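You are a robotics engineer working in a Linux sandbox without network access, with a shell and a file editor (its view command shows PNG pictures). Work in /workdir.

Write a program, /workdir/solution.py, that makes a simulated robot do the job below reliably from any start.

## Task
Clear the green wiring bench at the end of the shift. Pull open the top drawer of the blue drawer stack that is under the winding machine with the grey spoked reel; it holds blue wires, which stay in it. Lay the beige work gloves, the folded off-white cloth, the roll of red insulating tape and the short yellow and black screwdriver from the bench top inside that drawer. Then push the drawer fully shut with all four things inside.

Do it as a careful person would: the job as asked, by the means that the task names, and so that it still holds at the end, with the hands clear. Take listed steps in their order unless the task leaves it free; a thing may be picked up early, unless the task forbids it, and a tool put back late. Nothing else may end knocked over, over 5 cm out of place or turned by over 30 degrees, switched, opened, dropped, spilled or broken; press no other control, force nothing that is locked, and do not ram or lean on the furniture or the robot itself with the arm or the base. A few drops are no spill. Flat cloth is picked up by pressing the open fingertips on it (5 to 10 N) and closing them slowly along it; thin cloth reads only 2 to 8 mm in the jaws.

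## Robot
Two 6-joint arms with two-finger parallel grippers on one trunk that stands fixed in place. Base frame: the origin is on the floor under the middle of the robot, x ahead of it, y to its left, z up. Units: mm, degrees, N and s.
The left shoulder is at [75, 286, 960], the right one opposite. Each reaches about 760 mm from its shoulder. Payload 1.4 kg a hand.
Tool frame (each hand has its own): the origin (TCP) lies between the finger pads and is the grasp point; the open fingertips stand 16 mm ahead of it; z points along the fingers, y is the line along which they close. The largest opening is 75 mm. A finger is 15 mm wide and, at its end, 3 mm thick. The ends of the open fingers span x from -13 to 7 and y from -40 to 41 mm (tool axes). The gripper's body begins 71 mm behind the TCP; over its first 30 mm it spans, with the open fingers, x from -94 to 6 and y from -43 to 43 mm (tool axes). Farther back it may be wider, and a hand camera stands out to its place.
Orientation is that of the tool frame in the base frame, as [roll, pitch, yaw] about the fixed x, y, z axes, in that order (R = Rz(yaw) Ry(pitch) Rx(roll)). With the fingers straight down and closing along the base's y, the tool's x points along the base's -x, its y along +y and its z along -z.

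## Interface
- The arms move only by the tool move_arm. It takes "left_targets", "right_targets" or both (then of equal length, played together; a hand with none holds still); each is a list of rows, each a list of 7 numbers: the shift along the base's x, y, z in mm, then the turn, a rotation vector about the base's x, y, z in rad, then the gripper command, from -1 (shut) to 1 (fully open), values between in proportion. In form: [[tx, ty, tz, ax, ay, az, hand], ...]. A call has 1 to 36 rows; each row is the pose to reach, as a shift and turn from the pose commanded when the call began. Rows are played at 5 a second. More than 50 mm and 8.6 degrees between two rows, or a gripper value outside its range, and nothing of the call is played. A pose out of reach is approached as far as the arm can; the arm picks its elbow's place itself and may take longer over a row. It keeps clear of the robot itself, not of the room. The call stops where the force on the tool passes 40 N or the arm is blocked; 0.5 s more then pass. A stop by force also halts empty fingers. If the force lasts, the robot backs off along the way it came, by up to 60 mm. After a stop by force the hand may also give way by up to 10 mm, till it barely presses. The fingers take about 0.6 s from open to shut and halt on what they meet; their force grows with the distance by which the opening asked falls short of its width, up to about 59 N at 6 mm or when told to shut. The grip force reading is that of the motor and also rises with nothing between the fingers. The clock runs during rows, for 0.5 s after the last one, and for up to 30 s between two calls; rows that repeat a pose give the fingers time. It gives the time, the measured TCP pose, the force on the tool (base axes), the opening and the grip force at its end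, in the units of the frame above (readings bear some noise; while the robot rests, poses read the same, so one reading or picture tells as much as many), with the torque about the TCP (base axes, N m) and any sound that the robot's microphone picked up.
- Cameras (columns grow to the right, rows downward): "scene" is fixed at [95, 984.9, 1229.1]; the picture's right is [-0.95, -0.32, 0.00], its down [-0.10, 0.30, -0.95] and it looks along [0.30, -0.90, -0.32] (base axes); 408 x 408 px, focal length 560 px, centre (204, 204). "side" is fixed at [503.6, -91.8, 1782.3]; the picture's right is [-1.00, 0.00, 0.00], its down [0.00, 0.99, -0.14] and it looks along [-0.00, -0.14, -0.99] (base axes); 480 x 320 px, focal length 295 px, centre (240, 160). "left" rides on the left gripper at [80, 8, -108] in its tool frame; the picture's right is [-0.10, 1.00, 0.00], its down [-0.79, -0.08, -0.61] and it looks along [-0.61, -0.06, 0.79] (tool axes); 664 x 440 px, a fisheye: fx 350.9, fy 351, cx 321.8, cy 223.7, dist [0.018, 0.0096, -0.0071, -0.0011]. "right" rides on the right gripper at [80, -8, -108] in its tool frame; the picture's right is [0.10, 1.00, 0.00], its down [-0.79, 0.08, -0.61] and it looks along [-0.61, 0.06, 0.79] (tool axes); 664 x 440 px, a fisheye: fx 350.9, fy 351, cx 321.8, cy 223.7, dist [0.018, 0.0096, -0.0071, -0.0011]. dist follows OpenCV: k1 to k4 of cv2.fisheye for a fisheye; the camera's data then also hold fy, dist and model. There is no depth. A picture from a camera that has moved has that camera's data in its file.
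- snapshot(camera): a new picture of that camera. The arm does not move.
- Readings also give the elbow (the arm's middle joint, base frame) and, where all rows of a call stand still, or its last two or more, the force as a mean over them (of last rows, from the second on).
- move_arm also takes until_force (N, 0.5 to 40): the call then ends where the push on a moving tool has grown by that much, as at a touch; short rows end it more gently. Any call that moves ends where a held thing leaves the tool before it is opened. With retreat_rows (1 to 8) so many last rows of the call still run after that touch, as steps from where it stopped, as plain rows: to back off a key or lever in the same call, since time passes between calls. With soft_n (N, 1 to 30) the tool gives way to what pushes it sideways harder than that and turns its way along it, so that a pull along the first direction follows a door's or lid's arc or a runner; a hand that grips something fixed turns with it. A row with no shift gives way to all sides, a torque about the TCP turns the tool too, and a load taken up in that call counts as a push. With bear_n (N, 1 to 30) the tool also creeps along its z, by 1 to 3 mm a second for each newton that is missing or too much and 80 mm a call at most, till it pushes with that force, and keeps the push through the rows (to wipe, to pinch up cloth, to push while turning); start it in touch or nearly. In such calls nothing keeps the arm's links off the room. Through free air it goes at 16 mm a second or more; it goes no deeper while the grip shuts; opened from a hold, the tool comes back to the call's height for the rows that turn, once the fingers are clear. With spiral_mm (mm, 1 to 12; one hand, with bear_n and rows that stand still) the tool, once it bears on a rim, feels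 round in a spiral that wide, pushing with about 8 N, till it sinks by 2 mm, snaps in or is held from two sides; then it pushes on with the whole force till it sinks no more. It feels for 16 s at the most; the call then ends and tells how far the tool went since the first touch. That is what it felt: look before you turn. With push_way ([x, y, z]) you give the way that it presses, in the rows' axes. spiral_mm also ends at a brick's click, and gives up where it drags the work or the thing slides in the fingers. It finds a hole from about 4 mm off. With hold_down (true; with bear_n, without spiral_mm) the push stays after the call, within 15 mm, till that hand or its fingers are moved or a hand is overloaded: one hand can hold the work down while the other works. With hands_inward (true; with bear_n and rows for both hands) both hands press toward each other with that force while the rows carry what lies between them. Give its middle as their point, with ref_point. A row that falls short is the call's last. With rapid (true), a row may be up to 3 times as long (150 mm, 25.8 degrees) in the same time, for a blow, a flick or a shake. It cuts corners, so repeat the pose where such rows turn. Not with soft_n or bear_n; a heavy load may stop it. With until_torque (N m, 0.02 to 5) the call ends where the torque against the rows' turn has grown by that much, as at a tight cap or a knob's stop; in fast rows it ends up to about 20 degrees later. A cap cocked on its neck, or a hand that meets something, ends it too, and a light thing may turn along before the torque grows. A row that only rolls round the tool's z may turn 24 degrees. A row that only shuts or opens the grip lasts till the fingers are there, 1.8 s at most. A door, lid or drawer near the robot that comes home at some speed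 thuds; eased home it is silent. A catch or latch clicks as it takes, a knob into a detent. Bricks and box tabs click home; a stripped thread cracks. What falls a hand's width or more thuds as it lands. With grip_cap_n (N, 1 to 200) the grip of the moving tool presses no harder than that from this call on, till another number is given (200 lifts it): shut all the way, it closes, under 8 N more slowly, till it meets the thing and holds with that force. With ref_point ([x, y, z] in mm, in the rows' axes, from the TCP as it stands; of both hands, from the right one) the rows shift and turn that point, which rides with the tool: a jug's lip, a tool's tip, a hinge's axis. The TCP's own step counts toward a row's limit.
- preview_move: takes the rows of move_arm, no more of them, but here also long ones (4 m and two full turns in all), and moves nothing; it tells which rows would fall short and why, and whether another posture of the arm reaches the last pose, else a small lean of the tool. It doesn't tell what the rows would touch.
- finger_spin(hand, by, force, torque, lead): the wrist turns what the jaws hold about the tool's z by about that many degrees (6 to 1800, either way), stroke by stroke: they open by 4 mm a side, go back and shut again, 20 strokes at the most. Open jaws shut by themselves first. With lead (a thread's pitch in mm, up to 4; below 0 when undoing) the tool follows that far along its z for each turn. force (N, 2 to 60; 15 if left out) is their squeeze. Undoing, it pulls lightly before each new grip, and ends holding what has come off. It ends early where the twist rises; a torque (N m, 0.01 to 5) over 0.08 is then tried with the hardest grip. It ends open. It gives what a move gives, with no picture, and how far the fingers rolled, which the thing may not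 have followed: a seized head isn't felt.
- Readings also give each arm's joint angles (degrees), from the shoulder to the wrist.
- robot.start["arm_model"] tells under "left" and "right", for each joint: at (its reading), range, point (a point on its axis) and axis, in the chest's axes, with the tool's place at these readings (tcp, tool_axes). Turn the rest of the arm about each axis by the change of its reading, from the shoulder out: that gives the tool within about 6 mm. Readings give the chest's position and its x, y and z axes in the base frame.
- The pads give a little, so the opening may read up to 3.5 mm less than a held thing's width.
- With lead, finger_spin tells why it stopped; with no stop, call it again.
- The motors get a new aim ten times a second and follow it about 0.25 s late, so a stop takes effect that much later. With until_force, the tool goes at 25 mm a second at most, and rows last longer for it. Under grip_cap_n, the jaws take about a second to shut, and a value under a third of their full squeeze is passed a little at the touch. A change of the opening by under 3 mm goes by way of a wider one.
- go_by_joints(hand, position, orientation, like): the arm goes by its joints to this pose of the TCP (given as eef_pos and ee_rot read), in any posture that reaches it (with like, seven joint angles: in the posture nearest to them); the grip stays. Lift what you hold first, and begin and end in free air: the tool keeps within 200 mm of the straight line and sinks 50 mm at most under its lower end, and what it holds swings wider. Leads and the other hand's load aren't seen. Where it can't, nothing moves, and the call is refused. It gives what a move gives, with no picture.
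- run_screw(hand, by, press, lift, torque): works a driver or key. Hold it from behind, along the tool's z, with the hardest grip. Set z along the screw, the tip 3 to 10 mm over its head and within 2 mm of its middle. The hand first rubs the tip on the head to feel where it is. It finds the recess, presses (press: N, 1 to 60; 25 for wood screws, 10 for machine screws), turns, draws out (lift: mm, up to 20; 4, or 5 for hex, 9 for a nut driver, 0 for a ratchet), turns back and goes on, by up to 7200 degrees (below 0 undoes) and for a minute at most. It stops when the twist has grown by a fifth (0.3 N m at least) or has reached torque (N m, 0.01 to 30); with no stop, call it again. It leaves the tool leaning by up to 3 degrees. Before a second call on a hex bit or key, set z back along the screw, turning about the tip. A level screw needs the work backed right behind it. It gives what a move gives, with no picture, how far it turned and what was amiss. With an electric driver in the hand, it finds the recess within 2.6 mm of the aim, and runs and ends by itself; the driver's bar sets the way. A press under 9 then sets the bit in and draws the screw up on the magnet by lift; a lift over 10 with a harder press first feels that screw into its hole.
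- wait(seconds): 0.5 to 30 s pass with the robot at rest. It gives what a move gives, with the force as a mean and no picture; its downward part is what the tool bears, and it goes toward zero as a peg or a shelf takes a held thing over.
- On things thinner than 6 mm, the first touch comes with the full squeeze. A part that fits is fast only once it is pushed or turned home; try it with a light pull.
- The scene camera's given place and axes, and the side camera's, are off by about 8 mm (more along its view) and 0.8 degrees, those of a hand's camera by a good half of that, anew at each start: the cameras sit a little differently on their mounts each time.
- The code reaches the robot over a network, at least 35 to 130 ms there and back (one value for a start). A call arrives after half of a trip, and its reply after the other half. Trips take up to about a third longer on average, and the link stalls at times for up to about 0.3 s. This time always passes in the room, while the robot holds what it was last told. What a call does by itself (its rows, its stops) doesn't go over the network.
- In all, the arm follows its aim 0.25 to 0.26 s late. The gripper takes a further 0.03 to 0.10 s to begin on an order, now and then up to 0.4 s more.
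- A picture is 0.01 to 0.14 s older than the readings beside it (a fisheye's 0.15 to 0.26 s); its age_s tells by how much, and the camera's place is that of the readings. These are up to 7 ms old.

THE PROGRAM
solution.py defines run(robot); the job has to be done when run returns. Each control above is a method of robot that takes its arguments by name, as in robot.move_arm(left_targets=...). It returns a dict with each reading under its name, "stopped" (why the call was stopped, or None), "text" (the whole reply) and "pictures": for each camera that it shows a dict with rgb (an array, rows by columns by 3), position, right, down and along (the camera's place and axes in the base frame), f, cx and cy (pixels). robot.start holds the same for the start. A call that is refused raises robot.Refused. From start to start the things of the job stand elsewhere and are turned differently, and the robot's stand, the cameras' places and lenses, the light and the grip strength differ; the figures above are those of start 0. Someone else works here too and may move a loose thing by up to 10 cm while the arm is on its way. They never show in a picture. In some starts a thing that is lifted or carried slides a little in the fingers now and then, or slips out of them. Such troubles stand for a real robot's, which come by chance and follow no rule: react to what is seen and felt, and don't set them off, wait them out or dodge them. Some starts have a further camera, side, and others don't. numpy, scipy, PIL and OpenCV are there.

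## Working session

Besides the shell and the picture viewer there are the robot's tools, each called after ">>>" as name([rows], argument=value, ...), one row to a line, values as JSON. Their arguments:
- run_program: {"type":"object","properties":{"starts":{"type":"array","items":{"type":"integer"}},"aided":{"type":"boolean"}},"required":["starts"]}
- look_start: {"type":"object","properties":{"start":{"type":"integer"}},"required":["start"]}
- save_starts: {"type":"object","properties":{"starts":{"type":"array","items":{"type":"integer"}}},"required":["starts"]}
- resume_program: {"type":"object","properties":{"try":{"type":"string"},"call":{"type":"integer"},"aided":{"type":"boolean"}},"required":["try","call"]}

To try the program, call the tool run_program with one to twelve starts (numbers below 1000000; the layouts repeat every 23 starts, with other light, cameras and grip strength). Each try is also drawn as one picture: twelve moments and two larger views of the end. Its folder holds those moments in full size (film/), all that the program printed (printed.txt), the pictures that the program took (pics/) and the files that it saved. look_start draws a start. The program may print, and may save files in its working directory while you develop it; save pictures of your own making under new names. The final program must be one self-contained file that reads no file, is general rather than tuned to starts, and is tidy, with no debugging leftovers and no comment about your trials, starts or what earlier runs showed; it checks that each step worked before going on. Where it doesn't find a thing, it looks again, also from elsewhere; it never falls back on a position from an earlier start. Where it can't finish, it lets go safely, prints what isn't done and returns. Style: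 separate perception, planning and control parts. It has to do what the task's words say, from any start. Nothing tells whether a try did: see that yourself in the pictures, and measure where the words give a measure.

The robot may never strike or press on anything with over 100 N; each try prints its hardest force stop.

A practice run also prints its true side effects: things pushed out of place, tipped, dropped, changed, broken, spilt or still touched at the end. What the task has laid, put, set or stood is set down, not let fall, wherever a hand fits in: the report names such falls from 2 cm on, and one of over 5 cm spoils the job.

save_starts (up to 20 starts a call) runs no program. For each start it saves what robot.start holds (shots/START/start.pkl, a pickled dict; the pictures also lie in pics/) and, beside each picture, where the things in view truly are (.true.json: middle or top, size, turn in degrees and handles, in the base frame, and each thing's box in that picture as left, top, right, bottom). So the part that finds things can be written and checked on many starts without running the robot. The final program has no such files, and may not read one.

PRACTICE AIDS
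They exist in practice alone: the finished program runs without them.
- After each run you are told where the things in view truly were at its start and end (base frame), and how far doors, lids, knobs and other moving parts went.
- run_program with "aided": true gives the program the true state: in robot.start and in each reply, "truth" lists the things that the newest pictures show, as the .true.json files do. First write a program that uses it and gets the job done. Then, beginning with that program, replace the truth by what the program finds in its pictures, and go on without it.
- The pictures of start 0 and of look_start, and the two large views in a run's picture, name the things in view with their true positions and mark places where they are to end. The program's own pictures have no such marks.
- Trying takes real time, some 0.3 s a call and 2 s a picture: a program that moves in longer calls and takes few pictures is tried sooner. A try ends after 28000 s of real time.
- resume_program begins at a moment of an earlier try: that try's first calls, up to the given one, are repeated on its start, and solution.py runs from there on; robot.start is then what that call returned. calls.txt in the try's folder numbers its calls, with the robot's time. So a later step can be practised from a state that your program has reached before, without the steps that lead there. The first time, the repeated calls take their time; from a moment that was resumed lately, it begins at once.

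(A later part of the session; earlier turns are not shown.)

```bash
cd /workdir && ls && wc -l src/*.py && cat mk.sh && cat src/a_head.py src/a2_model.py
```

```text
cam.py
dv.py
e1.py
e2.py
e3.py
e4.py
f.sed
fake.py
kin.py
lg.sh
mk.sh
mont.py
ov.py
pics
pr.sh
runs
shots
solution.py
src
src_013
src_old1
src_old2
src_old3
start0
sub.py
t1.py
t10.py
t11.py
t12.py
t13.py
t14.py
t15.py
t16.py
t17.py
t18.py
t19.py
t2.py
t20.py
t21.py
t22.py
t23.py
t24.py
t25.py
t26.py
t27.py
t28.py
t29.py
t3.py
t4.py
t5.py
t6.py
t7.py
t8.py
t9.py
tab.py
v
vw.py
   59 src/a2_model.py
  143 src/a_head.py
  244 src/b1_picture.py
   83 src/b2_bench.py
  226 src/b3_things.py
   42 src/b4_eyes.py
  276 src/c2_moves.py
  201 src/c_plan.py
  139 src/d_control.py
  427 src/e_job.py
   99 src/x_dev.py
 1939 total
cat src/a_head.py src/a2_model.py src/b1_picture.py src/b2_bench.py src/b3_things.py src/b4_eyes.py src/c_plan.py src/c2_moves.py src/d_control.py src/e_job.py $1 > solution.py
"""Clear the wiring bench: open the drawer, lay four things in it, push it shut.

Parts: geometry helpers, perception, planning, control, and the job itself.
Units are mm, degrees in the constants and radians inside.

The bench frame has its origin on the floor under the middle of the shut
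drawer's handle, x along the bench (to the left for one who faces it), y out of
the bench along the drawer's runners and z up.
"""
import contextlib
import itertools
from dataclasses import dataclass, replace

import cv2
import numpy as np
from scipy import ndimage, optimize
from scipy.spatial.transform import Rotation

# =============================================================================
# Geometry helpers
# =============================================================================

ALONG, OUT, UP = np.eye(3)


class Failure(Exception):
    """A step of the job cannot be done."""


class Setback(Exception):
    """A step of the job did not work, and may be tried again."""


def unit(v):
    v = np.asarray(v, float)
    return v / np.maximum(np.linalg.norm(v, axis=-1, keepdims=True), 1e-12)


def turn(vector):
    """Rotation matrix of a rotation vector."""
    return Rotation.from_rotvec(vector).as_matrix()


def turn_vector(matrix):
    return Rotation.from_matrix(matrix).as_rotvec()


def heading(angle):
    """Level unit vector(s) at an angle from the x axis."""
    angle = np.asarray(angle, float)
    return np.stack([np.cos(angle), np.sin(angle), np.zeros_like(angle)], -1)


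def bearing(vector):
    return np.arctan2(vector[..., 1], vector[..., 0])


def wrap(angle, period=2 * np.pi):
    return (angle + period / 2) % period - period / 2


@dataclass
class Pose:
    """A frame: its origin p and its axes, the columns of R."""
    p: np.ndarray
    R: np.ndarray

    def out(self, points):
        return np.asarray(points, float) @ self.R.T + self.p

    def into(self, points):
        return (np.asarray(points, float) - self.p) @ self.R

    def __matmul__(self, other):
        return Pose(self.out(other.p), self.R @ other.R)

    def inverse(self):
        return Pose(-self.p @ self.R, self.R.T)

    def shifted(self, shift):
        return Pose(self.p + shift, self.R)

    def backed(self, distance):
        return self.shifted(-distance * self.R[:, 2])

    def toward(self, other, part):
        swing = turn_vector(other.R @ self.R.T)
        return Pose(self.p + part * (other.p - self.p), turn(part * swing) @ self.R)

    def gap(self, other):
        """Distance and angle to another pose."""
        return np.linalg.norm(other.p - self.p), np.linalg.norm(turn_vector(other.R @ self.R.T))


def level_pose(point, angle):
    return Pose(np.asarray(point, float), turn(angle * UP))


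def tool_axes(way, closing):
    """Orientation with the fingers along one direction, closing as near as can be along another."""
    z = unit(way)
    y = unit(closing - z * np.sum(closing * z, -1, keepdims=True))
    return np.stack([np.cross(y, z), y, np.broadcast_to(z, y.shape)], -1)


def leaning(azimuth, tilt, roll=0.0):
    """Orientations with the fingers tilted from straight down toward an azimuth.

    With no roll they close along a level line, and the camera is on the lower side.
    """
    azimuth, tilt, roll = np.broadcast_arrays(azimuth, tilt, roll)
    way = heading(azimuth) * np.sin(tilt)[..., None] - UP * np.cos(tilt)[..., None]
    level = heading(azimuth + np.pi / 2)
    return tool_axes(way, level * np.cos(roll)[..., None] + np.cross(way, level) * np.sin(roll)[..., None])


def moved_box(box, shift):
    return tuple(np.add(box, np.repeat(shift, 2)))


def box_round(points, margin=0.0):
    return tuple(np.ravel([np.min(points, 0) - margin, np.max(points, 0) + margin], order="F"))


def box_middle(box):
    return np.reshape(box, (3, 2)).mean(1)


def grid(*ranges):
    """All combinations of some values, as one flat array for each."""
    return [values.ravel().astype(float) for values in np.meshgrid(*ranges, indexing="ij")]


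def level_grid(area, height, step):
    """Points on a level area (x, x, y, y), in rows."""
    x, y = np.meshgrid(np.arange(area[0], area[1] + 1e-6, step), np.arange(area[2], area[3] + 1e-6, step))
    return np.stack([x, y, np.full_like(x, height)], -1)


def degrees(first, last, step):
    return np.radians(np.arange(first, last + step / 2, step))


# =============================================================================
# The work place and the robot (boxes are x, x, y, y, z, z)
# =============================================================================

TOP = 800.0                 # height of the bench top
EDGE = -22.0                # y of its front edge
HANDLE = 699.0              # height of the drawer's handle
FLOOR = 605.0               # height of the drawer's floor
INSIDE = (-200, 200, -460, -55)     # of the shut drawer
PULLS = (380, 350, 320, 300, 280)   # how far the drawer may be drawn; its runners end at 400
AJAR = 0.1                  # stands for a drawer that may or may not be shut

MAT = (-1500, 252, -712, -23.5, 795.5, TOP)
BOARD = (-1500, 256, -23, EDGE, 759, 795.5)         # the wooden edge under the mat
LABELS = [(-75, 75, -35, -35, 715, 744), (-75, 75, -35, -35, 552, 581)]     # of the top drawer and the next
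STACK = (-238, 241, -51, -35, 98, 592)              # fronts of the lower drawers
BAR = (88, 6.2)                                     # a handle's half length and radius
HANDLES = (536, 163)                                # height of the second handle, and drop to the next
FLANGE = (-228.6, -247, 998, 109)                   # middle and radius of the wooden reel's face
FURNITURE = [(-1600, 1200, -750, EDGE, 759, TOP),   # bench top
             (-238, 800, -700, -35, 0, 760),        # drawer stacks
             (-95, 95, -35, 8, 0, 545)]             # handles of the lower drawers
DRAWER = [(-238, 239, -52, -35, 590, 747), (-220, 220, -460, -35, 595, FLOOR),  # front, floor
          (-220, -200, -460, -35, 595, 737), (200, 220, -460, -35, 595, 737)]   # sides
ROUND_HANDLE = (-92, 92, -35, 7, HANDLE - 9, HANDLE + 9)
MACHINES = [(-338.5, 220, -440, -201, TOP, 819),      # winder: plate
            (-767, -570, -458, -143.5, TOP, 838),     # crimper: plate
            (-90, 0, -355, -255, 820, 965),         # winder: counter
            (95, 165, -280, -185, 1040, 1110),      # winder: crank
            (-745, -615, -440, -320, 840, 1140),    # crimper: column
            (-745, -615, -440, -165, 940, 1140),    # crimper: head
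            (-665, -595, -540, -270, 1120, 1400),   # crimper: reel
            (310, 620, -480, -130, TOP, 930)]       # heater on the next bench
REELS = [(-228, 1000, 112, -385, -245), (125, 1000, 108, -385, -265)]   # x, z, radius, y, y

FINGER = np.array([(-44, 0, -38.5), (-7.6, 0, 15.3), (4.9, 0, 15.9), (7.3, 1.6, 14.2),      # its outline, from
                   (7.7, 6.2, -13.3), (7.7, 21.7, -50.5), (8.5, 22.6, -59.6)])              # the pad's plane
MOUNT_SPREAD = (0.008, 4.0)     # how far a pose may be off: radians and mm
FIXED_SPREAD = (0.014, 8.0)
HAND_SPREAD = (0.045, 6.0)
EDGE_NOISE = 2.5                # pixels

TRUNK = [(-90, 162, -438, 438, 785, 853), (-70, 70, -70, 70, 0, 785),   # in the base frame
         (-85, -20, -32, 32, 850, 2000)]
BENCH_AREAS = [(-130, 170, -195, -25), (-620, -360, -195, -25), (-400, -120, -195, -25),     # its free parts
               (-565, -345, -420, -195), (60, 250, -195, -25), (-760, -560, -140, -25)]
THINGS = ("gloves", "cloth", "tape", "screwdriver")
GRIPS = {"handle": (5, 20), "gloves": (12, 42), "cloth": (1.2, 25),     # openings that tell a good grip
         "tape": (52, 68), "screwdriver": (24, 42)}
HANG = 115.0                # how far the cloth hangs below the TCP
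SIDES = ("left", "right")
CAMERA = np.array([80.0, 0.0, -108.0])  # about where a hand's camera is, in the tool frame
FULL_OPENING = 75.0
TIP = np.array([-3.0, 0.0, 16.0])       # the middle of the fingers' ends, in the tool frame
REST = {"left": np.radians([75, 105, 100, 80, 0, 0]), "right": np.radians([-75, 105, 100, 80, 0, 0])}
NO_LOAD = np.zeros((0, 4))
JOINT_WEIGHTS = np.array([500.0, 450.0, 400.0, 260.0, 200.0, 140.0])    # mm of travel for a radian
```

```bash
cd /workdir && cat src/d_control.py
```

```text
# =============================================================================
# Control
# =============================================================================

class Hand:
    """One arm with its gripper. Poses are in the bench frame.

    aim is where the tool is told to be, pose where it is: as read, and mended
    by what its camera last found to be amiss with the readings.
    """
    MAX_ROWS = 36

    def __init__(self, robot, side, base, readings):
        self.robot, self.side, self.base = robot, side, base
        self.arm = Arm(robot.start, side, base)
        self.width = FULL_OPENING
        self.held, self.load, self.least_opening = None, NO_LOAD, 0.0
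        self.missed = set()     # what it has failed to grip
        self.error, self.doubt = np.zeros(6), 1.0
        self.note(readings)
        self.aim = self.pose

    def note(self, readings):
        self.read = self.base @ read_tool(readings, self.side)
        self.opening = readings[f"{self.side}_opening"]
        self.force = self.base.R @ readings[f"{self.side}_ft_force"]

    @property
    def pose(self):
        return Pose(self.read.p + self.error[3:], turn(self.error[:3]) @ self.read.R)

    @property
    def posture(self):
        return self.arm.posture(self.read)

    def mend(self, error, doubt):
        """Take the pose to be off by a further turn and shift."""
        self.error, self.doubt = self.error + error, doubt
        self.aim = self.pose

    def play(self, poses, widths=None, **options):
        """Run through poses, a row each."""
        widths = [self.width] * len(poses) if widths is None else widths
        for first in range(0, len(poses), self.MAX_ROWS):
            part, before = slice(first, first + self.MAX_ROWS), self.posture
            rows = [[*(pose.p - self.aim.p) @ self.base.R, *turn_vector(pose.R @ self.aim.R.T) @ self.base.R,
                     2 * width / FULL_OPENING - 1] for pose, width in zip(poses[part], widths[part])]
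            reply = self.robot.move_arm(**{f"{self.side}_targets": np.round(rows, 5).tolist()}, **options)
            self.note(reply)
            self.aim, self.width = poses[part][-1], widths[part][-1]
            self.doubt = min(self.doubt + travel(before, self.posture) / 500, 1.0)
            if reply["stopped"] or any("out of reach" in key for key in reply):
                self.aim = self.pose
            if self.held and self.opening < self.least_opening:
                name, self.held, self.load = self.held, None, NO_LOAD
                raise Setback(f"the {name} slipped from the fingers")
            if reply["stopped"]:
                raise Setback(f"the {self.side} arm was stopped: {reply['stopped']}")

    def along(self, goals, step=20.0, **options):
        """Go in straight lines through some poses."""
        poses = [self.aim]
        for goal in goals:
            start = poses[-1]
            distance, angle = start.gap(goal)
            count = int(max(distance / step, angle / 0.09)) + 1
            poses += [start.toward(goal, (i + 1) / count) for i in range(count)]
        self.play(poses[1:], **options)

    def shift(self, shift, step=20.0, **options):
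        self.along([self.aim.shifted(shift)], step, **options)

    def press(self, way, free, most, due=None, give=5.5, step=7.0):
        """Go along way until the tool stands against something. Returns by how much it is held back, or 0.

        Friction swamps light forces, so a touch is told from how far the tool trails its aim. The
        first stretch is free of touch. Short of the point where the touch is due, it takes more
        to tell one from a joint that sticks.
        """
        self.shift(free * way, 8.0 if free < 60 else 14.0)
        trails, force = [(self.aim.p - self.pose.p) @ way], self.force
        for _ in range(int(np.ceil((most - free) / step))):
            off, goal = self.pose.p - self.aim.p, self.aim.shifted(step * way)
            if not self.held:
                self.aim = self.aim.shifted((off - (off @ way) * way) / 2)
            self.along([goal], 9.0 if step > 5 else 3.0)
            trails.append((self.aim.p - self.pose.p) @ way)
            held_back, stalls = trails[-1] - min(trails[-4:]), trails[-1] - trails[-2] > 0.7 * step
            early = due is not None and (due - self.pose.p) @ way > 8
            if stalls and held_back > (2.6 * step if early else give) or (force - self.force) @ way > 11:
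                return max(held_back, 1.0)
        return 0.0

    def follow(self, route, step=35.0):
        """Go along a route of postures, easing in and out."""
        self.mend(-self.error, 1.0)
        f = self.arm.frames(np.vstack([between(a, b, 3.0) for a, b in zip(route, route[1:])]))
        turns = np.linalg.norm(turn_vector(f["R"][1:] @ np.swapaxes(f["R"][:-1], 1, 2)), axis=1)
        shifts = np.linalg.norm(np.diff(f["p"], axis=0), axis=1)
        rows = np.r_[0, np.cumsum(np.maximum(shifts / step, turns / 0.11))]
        speeds = np.ones(int(rows[-1]) + 2)
        speeds[[0, -1]] = 0.5
        marks = np.searchsorted(rows, np.cumsum(speeds) / speeds.sum() * rows[-1]).clip(0, len(rows) - 1)
        self.play([Pose(f["p"][i], f["R"][i]) for i in marks])

    def settle(self, goal, tolerance=1.5, tries=2):
        """Take up what the soft joints leave between the aim and the pose."""
        for _ in range(tries):
            distance, angle = self.pose.gap(goal)
            if distance < tolerance and angle < 0.02:
                break
            self.aim = self.pose
            self.along([goal])
        self.aim = goal

    def set_width(self, width, rows=2):
        if width != self.width:
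            self.play([self.aim] * rows, [width] * rows)

    def grip(self, name, force, rows=5):
        """Shut the fingers on a thing with a force at the most, and check that they hold it."""
        widths = np.linspace(self.width, 0, rows) if rows > 5 else np.zeros(rows)
        self.play([self.aim] * rows, list(widths), grip_cap_n=force)
        self.least_opening, most = GRIPS[name]
        if not self.least_opening < self.opening < most:
            self.missed.add(name)
            raise Setback(f"the fingers did not get the {name}")
        self.held, self.least_opening = name, 0.6 * self.least_opening

    def let_go(self, width):
        self.held, self.load = None, NO_LOAD
        self.set_width(min(width, FULL_OPENING), 3)


def read_tool(reply, side):
    rotation = Rotation.from_euler("xyz", reply[f"{side}_ee_rot"], degrees=True)
    return Pose(np.array(reply[f"{side}_eef_pos"]), rotation.as_matrix())
```

```bash
cd /workdir && cat src/e_job.py
```

```text
class Worker:
    """Both arms and the cameras, with what is known of the bench: how to go about and to look."""

    def __init__(self, robot):
        self.robot, self.eyes = robot, Eyes(robot)
        self.drawn = 0.0        # how far the drawer is out
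        self.things = {}        # on the bench, as last seen
        self.laid = {}          # boxes round what lies in the drawer
        self.base, readings = self.find_base()
        self.hands = [Hand(robot, side, self.base, readings) for side in SIDES]
        self.working = self.hands[0]

    def find_base(self):
        """Where the robot stands. If that does not show, the hands are raised and turned for other views."""
        readings, shots = self.robot.start, self.robot.start["pictures"]
        for _ in range(3):
            base = self.eyes.find_base(shots, readings)
            if base:
                return base, readings
            rows = [[0, 0, 10 * i, 0, 0, 0.1 * i, 1] for i in range(1, 5)]
            readings = self.robot.move_arm(left_targets=rows, right_targets=rows)
            shots = {name: self.eyes.shoot(name) for name in shots}
        raise Failure("the bench and its drawers were not found")

    def other(self, hand):
        return self.hands[hand is self.hands[0]]

    def room(self, hand, without=None, alone=False):
        """The obstacles for a hand; alone, with the other one at rest."""
        other = self.other(hand)
        return Room(self.base, self.drawn, DRAWER + [ROUND_HANDLE] * (without != "handle"),
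                    [thing.box for name, thing in self.things.items() if name != without],
                    other.arm.balls(REST[other.side] if alone else other.posture))

    def choose(self, planner, without=None, hands=None):
        """The hand with the best plan and its key poses, or two Nones. The other hand goes to rest."""
        plans = [(hand, planner(self.room(hand, without, alone=True), hand)) for hand in hands or self.hands]
        plans = [(hand, plan) for hand, plan in plans if plan]
        if not plans:
            return None, None
        hand, plan = min(plans, key=lambda pair: pair[1].cost + 0.5 * (pair[0] is not self.working))
        self.rest(self.other(hand))
        self.working = hand
        return hand, plan.poses

    def rest(self, hand):
        if travel(hand.posture, REST[hand.side]) > 60:
            self.working = hand
            self.go(hand, hand.arm.pose(REST[hand.side]))

    def go(self, hand, *poses):
        """Go through free air by way of some poses."""
        room, route = self.room(hand), [hand.posture]
        for pose in poses:
            leg = find_route(room, hand.arm, route[-1], hand.arm.posture(pose), hand.opening, hand.load)
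            if leg is None:
                raise Setback(f"there is no free way for the {hand.side} arm")
            route += leg[1:]
        hand.follow(route)

    def back_off(self):
        """Set down whatever the working hand holds, on the bench or in the drawer, and draw the hand back."""
        hand = self.working
        if hand.held in THINGS:
            x, y, z = hand.pose.p
            if y > EDGE - 30:
                middle = box_middle(open_floor(self.drawn))
                hand.along([Pose(np.array([np.clip(x, -120, 120), level, z]), hand.aim.R) for level in (y, middle[1])])
            with contextlib.suppress(Setback):
                hand.shift(hand.press(-UP, 7, z - FLOOR, give=8) * UP)
        hand.let_go(max(hand.opening + 14, 36))
        if self.room(hand).clearance(hand.arm, hand.arm.posture(hand.pose), hand.opening) < 60:
            back = [hand.pose.backed(distance) for distance in (50, 25)]
            hand.along([pose for pose in back if hand.arm.postures(pose.p, pose.R)[1] > 5][:1], 10)

    def look(self, hand, drawer_doubt=5.0):
        """Take a picture with a hand's camera, and mend by it the hand's pose and how far the drawer is out."""
        picture = self.eyes.hand_picture(hand.side, self.eyes.shoot(hand.side), hand.pose, hand.opening, hand.doubt)
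        move, fits = align([picture], borders_of(bench_bodies(self.drawn)), bench_solids(self.drawn),
                           (0, drawer_doubt * (self.drawn > 0), 0))
        if fits.sum() < 20:
            picture.error = np.zeros(6)
        else:
            hand.mend(picture.error, 0.3)
            self.drawn += move[1]
        return picture

    def sight(self, picture, names):
        """Note where a picture shows some things on the bench. Returns the names of those that it shows."""
        found = []
        for name in names:
            solids = bench_solids(self.drawn)
            solids += [thing.box for other, thing in self.things.items() if other == "gloves" != name]
            thing = find_thing(picture, name, solids)
            if not thing and name in self.things:
                thing = track_thing(picture, self.things[name], solids)
            if thing:
                self.things[name] = thing
                found.append(name)
        return found

    def view(self, area, height, used=None, hands=None, near=None):
        """A picture of a level area, taken away from the used places; its own is added to them."""
        used = [] if used is None else used
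        hand, poses = self.choose(lambda room, hand: plan_view(
            room, hand.arm, area, height, hand.posture if near is None else near, used), hands=hands)
        if not hand:
            raise Setback("no hand can get a view")
        used.append(poses[0].p)
        self.go(hand, poses[0])
        hand.set_width(FULL_OPENING)
        return self.look(hand)

    def search_bench(self, *names, rounds=2):
        """Look for things where they last were and then all over the bench. Returns whether all were found."""
        areas = [box_round(self.things.pop(name).middle[None], 130) for name in names if name in self.things]
        used = []
        for area in areas + rounds * BENCH_AREAS:
            self.sight(self.view(area, TOP, used), [name for name in THINGS if name not in {**self.laid, **self.things}])
            if all(name in self.things for name in names):
                return True
        return False

    def search_drawer(self, name, views):
        """A box round a thing in the drawer, or None if a number of views do not show it."""
        used = []
        for _ in range(views):
            box = find_in_drawer(self.view(open_floor(self.drawn, 30), FLOOR, used), name, self.drawn)
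            if box:
                return box
        return None


# =============================================================================
# The job
# =============================================================================

class Job(Worker):
    def __init__(self, robot):
        super().__init__(robot)
        self.taken = set()      # what has left the bench; if it gets lost, it may be anywhere

    def do(self):
        """Do the job. Returns what is not done."""
        if not self.attempt(self.open_drawer, 4):
            return ["the drawer is not open, and nothing is laid in it"]
        self.attempt(lambda: self.search_bench(*THINGS, rounds=1), 2)
        for name in 2 * THINGS:     # one thing may be in the way of another
            if name not in self.laid:
                self.attempt(self.put_away, 8, name)
        missing = [f"not in the drawer: the {name}" for name in THINGS if name not in self.laid]
        if missing or not self.attempt(self.shut_drawer, 4):
            missing.append("the drawer is not shut")
        for hand in self.hands:
            self.attempt(self.rest, 2, hand)
        return missing

    def attempt(self, step, tries, *arguments):
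        """Do a step, again after each setback. Returns whether it was done."""
        for _ in range(tries):
            try:
                step(*arguments)
                return True
            except Failure as failure:
                print(failure)
                return False
            except (Setback, self.robot.Refused) as setback:
                print(setback)
                with contextlib.suppress(Setback):
                    self.back_off()
        return False

    # ---- the drawer

    def take_handle(self, goals):
        """Grip the handle so as to move it to the first of some goals that can be reached.

        Returns the hand and the poses half way and at that goal.
        """
        for goal in goals:
            hand, poses = self.choose(lambda room, hand: plan_drawer(room, hand.arm, goal), "handle")
            if hand:
                break
        else:
            raise Failure("the drawer's handle is out of reach")
        planned = self.drawn
        clear, before, on, half, end, _ = poses
        self.go(hand, clear)
        hand.set_width(handle_opening(before))
        self.look(hand)
        hand.along([before.shifted((self.drawn - planned) * OUT)], 12)
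        hand.settle(hand.aim, tries=1)
        self.look(hand)
        on = on.shifted((self.drawn - planned) * OUT)
        hand.along([on], 8)
        hand.settle(on)
        hand.grip("handle", 30)
        return hand, half, end

    @contextlib.contextmanager
    def moving_drawer(self, hand):
        """Keep track of the drawer while a hand moves it; then let go of the handle and look."""
        lead = hand.pose.p[1] - self.drawn
        try:
            yield
        finally:
            self.drawn = max(hand.pose.p[1] - lead, AJAR)
        hand.let_go(handle_opening(hand.aim))
        hand.along([hand.aim.backed(58)], 15)
        self.look(hand, 10)

    def open_drawer(self):
        if self.drawn < PULLS[-1] - 25:
            hand, half, end = self.take_handle(PULLS)
            with self.moving_drawer(hand):
                hand.along([half, end], 14)
                hand.settle(end, 4, 1)
        wires = self.search_drawer("wires", 3)
        if self.drawn < PULLS[-1] - 25 or not wires:
            raise Setback("the drawer with the blue wires is not open")
        self.laid["wires"] = wires

    def shut_drawer(self):
        """Push the drawer in, ease it home until it stands, and see that it is shut."""
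        hand, half, end = self.take_handle([0])
        with self.moving_drawer(hand):
            if self.drawn > 80:
                hand.along([half, end.shifted(30 * OUT)], 14)
            left = hand.aim.p[1] - end.p[1]
            pressed = hand.press(-OUT, min(left / 2, 10), left + 50, give=6.5, step=3)
            hand.shift(pressed / 2 * OUT)
        if not pressed or self.drawn > 4:
            self.drawn = max(self.drawn, AJAR)
            raise Setback("the drawer is not fully shut")
        self.drawn = 0.0

    # ---- the things

    def put_away(self, name):
        """Take a thing from the bench, lay it in the drawer, and see that it is there."""
        box = self.search_drawer(name, 1) if name in self.taken else None
        self.taken.discard(name)
        if not box:
            if name not in self.things and not self.search_bench(name):
                self.taken.add(name)
                raise Failure(f"the {name} was not found")
            box = {"gloves": self.lay_gloves, "cloth": self.lay_cloth}.get(name, self.lay_small)(name)
            if not self.search_drawer(name, 3):
                raise Setback(f"the {name} does not show in the drawer")
        self.laid[name] = box

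    def lifted(self, name):
        self.taken.add(name)
        return self.things.pop(name)

    def close_in(self, hand, name, width, far, over, on):
        """Come over a thing, following it as it is seen. Returns where the pose on it has got to."""
        planned = self.things[name]
        self.go(hand, far)
        hand.set_width(width, 3)
        for _ in range(2):
            if not self.sight(self.look(hand), [name]):
                self.search_bench(name)
                raise Setback(f"the {name} is not where it was")
            goal, below = (self.things[name].follow(planned, pose) for pose in (over, on))
            distance, angle = goal.gap(over)
            if distance > 30 or angle > 0.45 or not feasible(self.room(hand, name), hand.arm, below, hand.opening):
                raise Setback(f"the {name} has moved")
            hand.along([goal])
            hand.settle(goal)
        return below

    def drag(self, name, planner):
        """Slide a thing over the bench with the shut fingers, and look where it has got to."""
        hand, poses = self.choose(planner, name)
        if not hand:
            raise Failure(f"the {name} is out of reach")
        far, over, on, end, _ = poses
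        hand.press(-UP, HOVER - 14, HOVER + 45, self.close_in(hand, name, 0, far, over, on).p)
        hand.shift(end.p - on.p, 8)
        self.things[name] = replace(self.things[name], pose=self.things[name].pose.shifted(end.p - on.p))
        hand.shift(60 * UP)
        self.search_bench(name)

    def reach(self, name, planner):
        """The hand and the key poses that take a thing from above; it is dragged nearer if need be."""
        for _ in range(4):
            if name not in self.things:
                raise Setback(f"the {name} is not where it was")
            thing = self.things[name]
            hand, poses = self.choose(lambda room, hand: planner(room, hand.arm, thing), name)
            if hand:
                return hand, poses
            self.drag(name, lambda room, hand: plan_fetch(room, hand.arm, name, thing))
        raise Failure(f"the {name} is out of reach")

    def come_down(self, hand, name, poses):
        """Bring the open fingers down on the bench at a thing. Returns their pose and how far they are pressed."""
        on = self.close_in(hand, name, grasp_opening(self.things[name]), *poses)
        pressed = hand.press(-UP, HOVER - 14, HOVER + 45, on.p)
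        if hand.pose.p[2] > on.p[2] + 11:
            raise Setback(f"the fingers did not get down at the {name}")
        return on, pressed

    def deliver(self, hand, step, *arguments):
        """Do a step with what is held; after a setback that leaves it in the fingers, lift it and try again."""
        for _ in range(3):
            try:
                return step(hand, *arguments)
            except Setback as setback:
                if not hand.held:
                    raise
                print(setback)
                hand.shift(max(TOP + 60 - hand.pose.p[2], 20) * UP, 10)
        return step(hand, *arguments)

    def carry(self, hand, goal):
        """Take what is held to a pose over the drawer, keeping over the bench or the drawer."""
        height = TOP + 40 - min(hand.load[:, 2] - hand.load[:, 3])
        corner = np.array([np.clip(hand.pose.p[0], -170, 170), EDGE - 30, height])
        plan = plan_passage(self.room(hand), hand.arm, hand.posture, hand.arm.posture(goal), corner,
                            hand.opening, hand.load)
        self.go(hand, *(plan.poses if plan else []), goal)
        self.look(hand)
        hand.settle(goal, 4, 1)

    def lay_gloves(self, name):
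        def planner(room, hand):
            return plan_gloves(room, hand.arm, self.things[name], self.laid["wires"])

        hand, poses = self.choose(planner, name)
        if hand:
            picture = self.view(self.things[name].box, TOP, hands=[hand], near=hand.arm.posture(poses[0]))
            if not self.sight(picture, [name]) and not self.search_bench(name):
                raise Failure("the gloves were not found")
        gloves = self.things[name]
        if overhang(gloves)[1] < EDGE + (12 if any(name in hand.missed for hand in self.hands) else 0):
            self.drag(name, lambda room, hand: plan_nudge(room, hand.arm, gloves))
            raise Setback("the gloves had to be drawn to the edge")
        hand, poses = self.choose(planner, name)
        if not hand:
            raise Failure("the gloves are out of reach")
        before, on, lifted, along, out, hanging, down, back, clear = poses
        self.go(hand, before)
        hand.set_width(62)
        if not still_there(self.look(hand), gloves, bench_solids(self.drawn)):
            raise Setback("the gloves have moved")
        hand.settle(before)
        distance = before.gap(on)[0]
        pressed = hand.press(unit(on.p - before.p), distance - 17, distance + 25, on.p, give=3, step=3.5)
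        free = hand.pose.p[1] + 1.5 - 18 * on.R[2, 2]      # the lower finger closes up past the bench's edge
        hand.shift(pressed * OUT)
        hand.settle(Pose(np.array([on.p[0], free, on.p[2]]), on.R), tries=3)
        hand.grip(name, 200)
        self.lifted(name)
        hand.along([hand.aim.shifted(25 * UP), lifted], 10)
        hand.along([along, out, hanging.shifted(20 * UP + 25 * OUT)], 16)
        hand.along([hanging.shifted(20 * UP), hanging.shifted(-5 * UP)], 7)
        start, parts = hand.aim, np.linspace(0, 1, 15)[1:]
        hand.held = None
        hand.play([start.toward(down, part).shifted(12 * np.sin(np.pi * part) * OUT) for part in parts],
                  list(30 + 36 * parts))
        hand.along([back], 5)
        hand.along([clear])
        x = down.p[0] - on.p[0] + gloves.middle[0]
        return x - 135, x + 130, down.p[1] - 110, down.p[1] + 40, FLOOR, FLOOR + 26

    def lay_cloth(self, name):
        hand, poses = self.reach(name, plan_pinch)
        grip, _ = self.come_down(hand, name, poses)
        hand.shift(-6 * UP, 5)
        hand.grip(name, 200, rows=12)
        hand.load = np.array([[0, 0, -30, 45.0], [0, 0, -80, 45]])
        self.lifted(name)
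        hand.along([hand.aim.shifted(shift) for shift in (40 * UP, 110 * UP + 10 * OUT, 160 * UP + 50 * OUT)], 12)
        return self.deliver(hand, self.spread, grip)

    def spread(self, hand, grip):
        """Lay the hanging cloth flat in the drawer. Returns a box round it."""
        plan = plan_spread(self.room(hand), hand.arm, grip, self.laid)
        if not plan:
            raise Setback("there is no place for the cloth")
        high, touching, half, down = plan.poses
        self.carry(hand, high)
        hand.along([touching], 15)
        hand.along([half, down], 10)
        hand.let_go(40)
        forward = unit((down.p - touching.p) * [1, 1, 0])
        hand.along([hand.aim.shifted(40 * UP + 10 * forward), half.shifted(130 * UP)], 15)
        return box_round((touching.p + down.p)[None] / 2, 70)

    def lay_small(self, name):
        hand, poses = self.reach(name, lambda room, arm, thing: plan_transfer(room, arm, thing, self.laid))
        grip, pressed = self.come_down(hand, name, poses)
        hand.shift((pressed + 2) * UP)
        hand.grip(name, 25)
        hand.load = np.array([[0, 0, -5, 32.0]])
        thing = self.lifted(name)
        hand.shift(60 * UP, 12)
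        return self.deliver(hand, self.set_down, thing, grip, dict(self.laid))

    def set_down(self, hand, thing, grip, shunned):
        """Set a small thing down in the drawer, away from what is shunned. Returns a box round it."""
        plan = plan_set_down(self.room(hand), hand.arm, thing, grip, shunned)
        if not plan:
            raise Setback(f"there is no place for the {hand.held}")
        over, on = plan.poses
        box = box_round(on.p + (thing.outline - thing.middle) @ (on.R @ grip.R.T).T)
        self.carry(hand, over)
        shunned[hand.held] = box
        depth = over.p[2] - on.p[2]
        pressed = hand.press(-UP, depth - 65, depth + 30, give=8)
        if hand.pose.p[2] > on.p[2] + 55:
            raise Setback(f"the {hand.held} did not get down into the drawer")
        hand.shift(0.7 * pressed * UP)
        hand.let_go(hand.opening + 16)
        hand.shift(40 * UP, 8)
        hand.along([over])
        return box


def run(robot):
    try:
        missing = Job(robot).do()
    except Failure as failure:
        missing = [str(failure)]
    print("Not done: " + "; ".join(missing) if missing else "The bench is cleared and the drawer is shut.")
```

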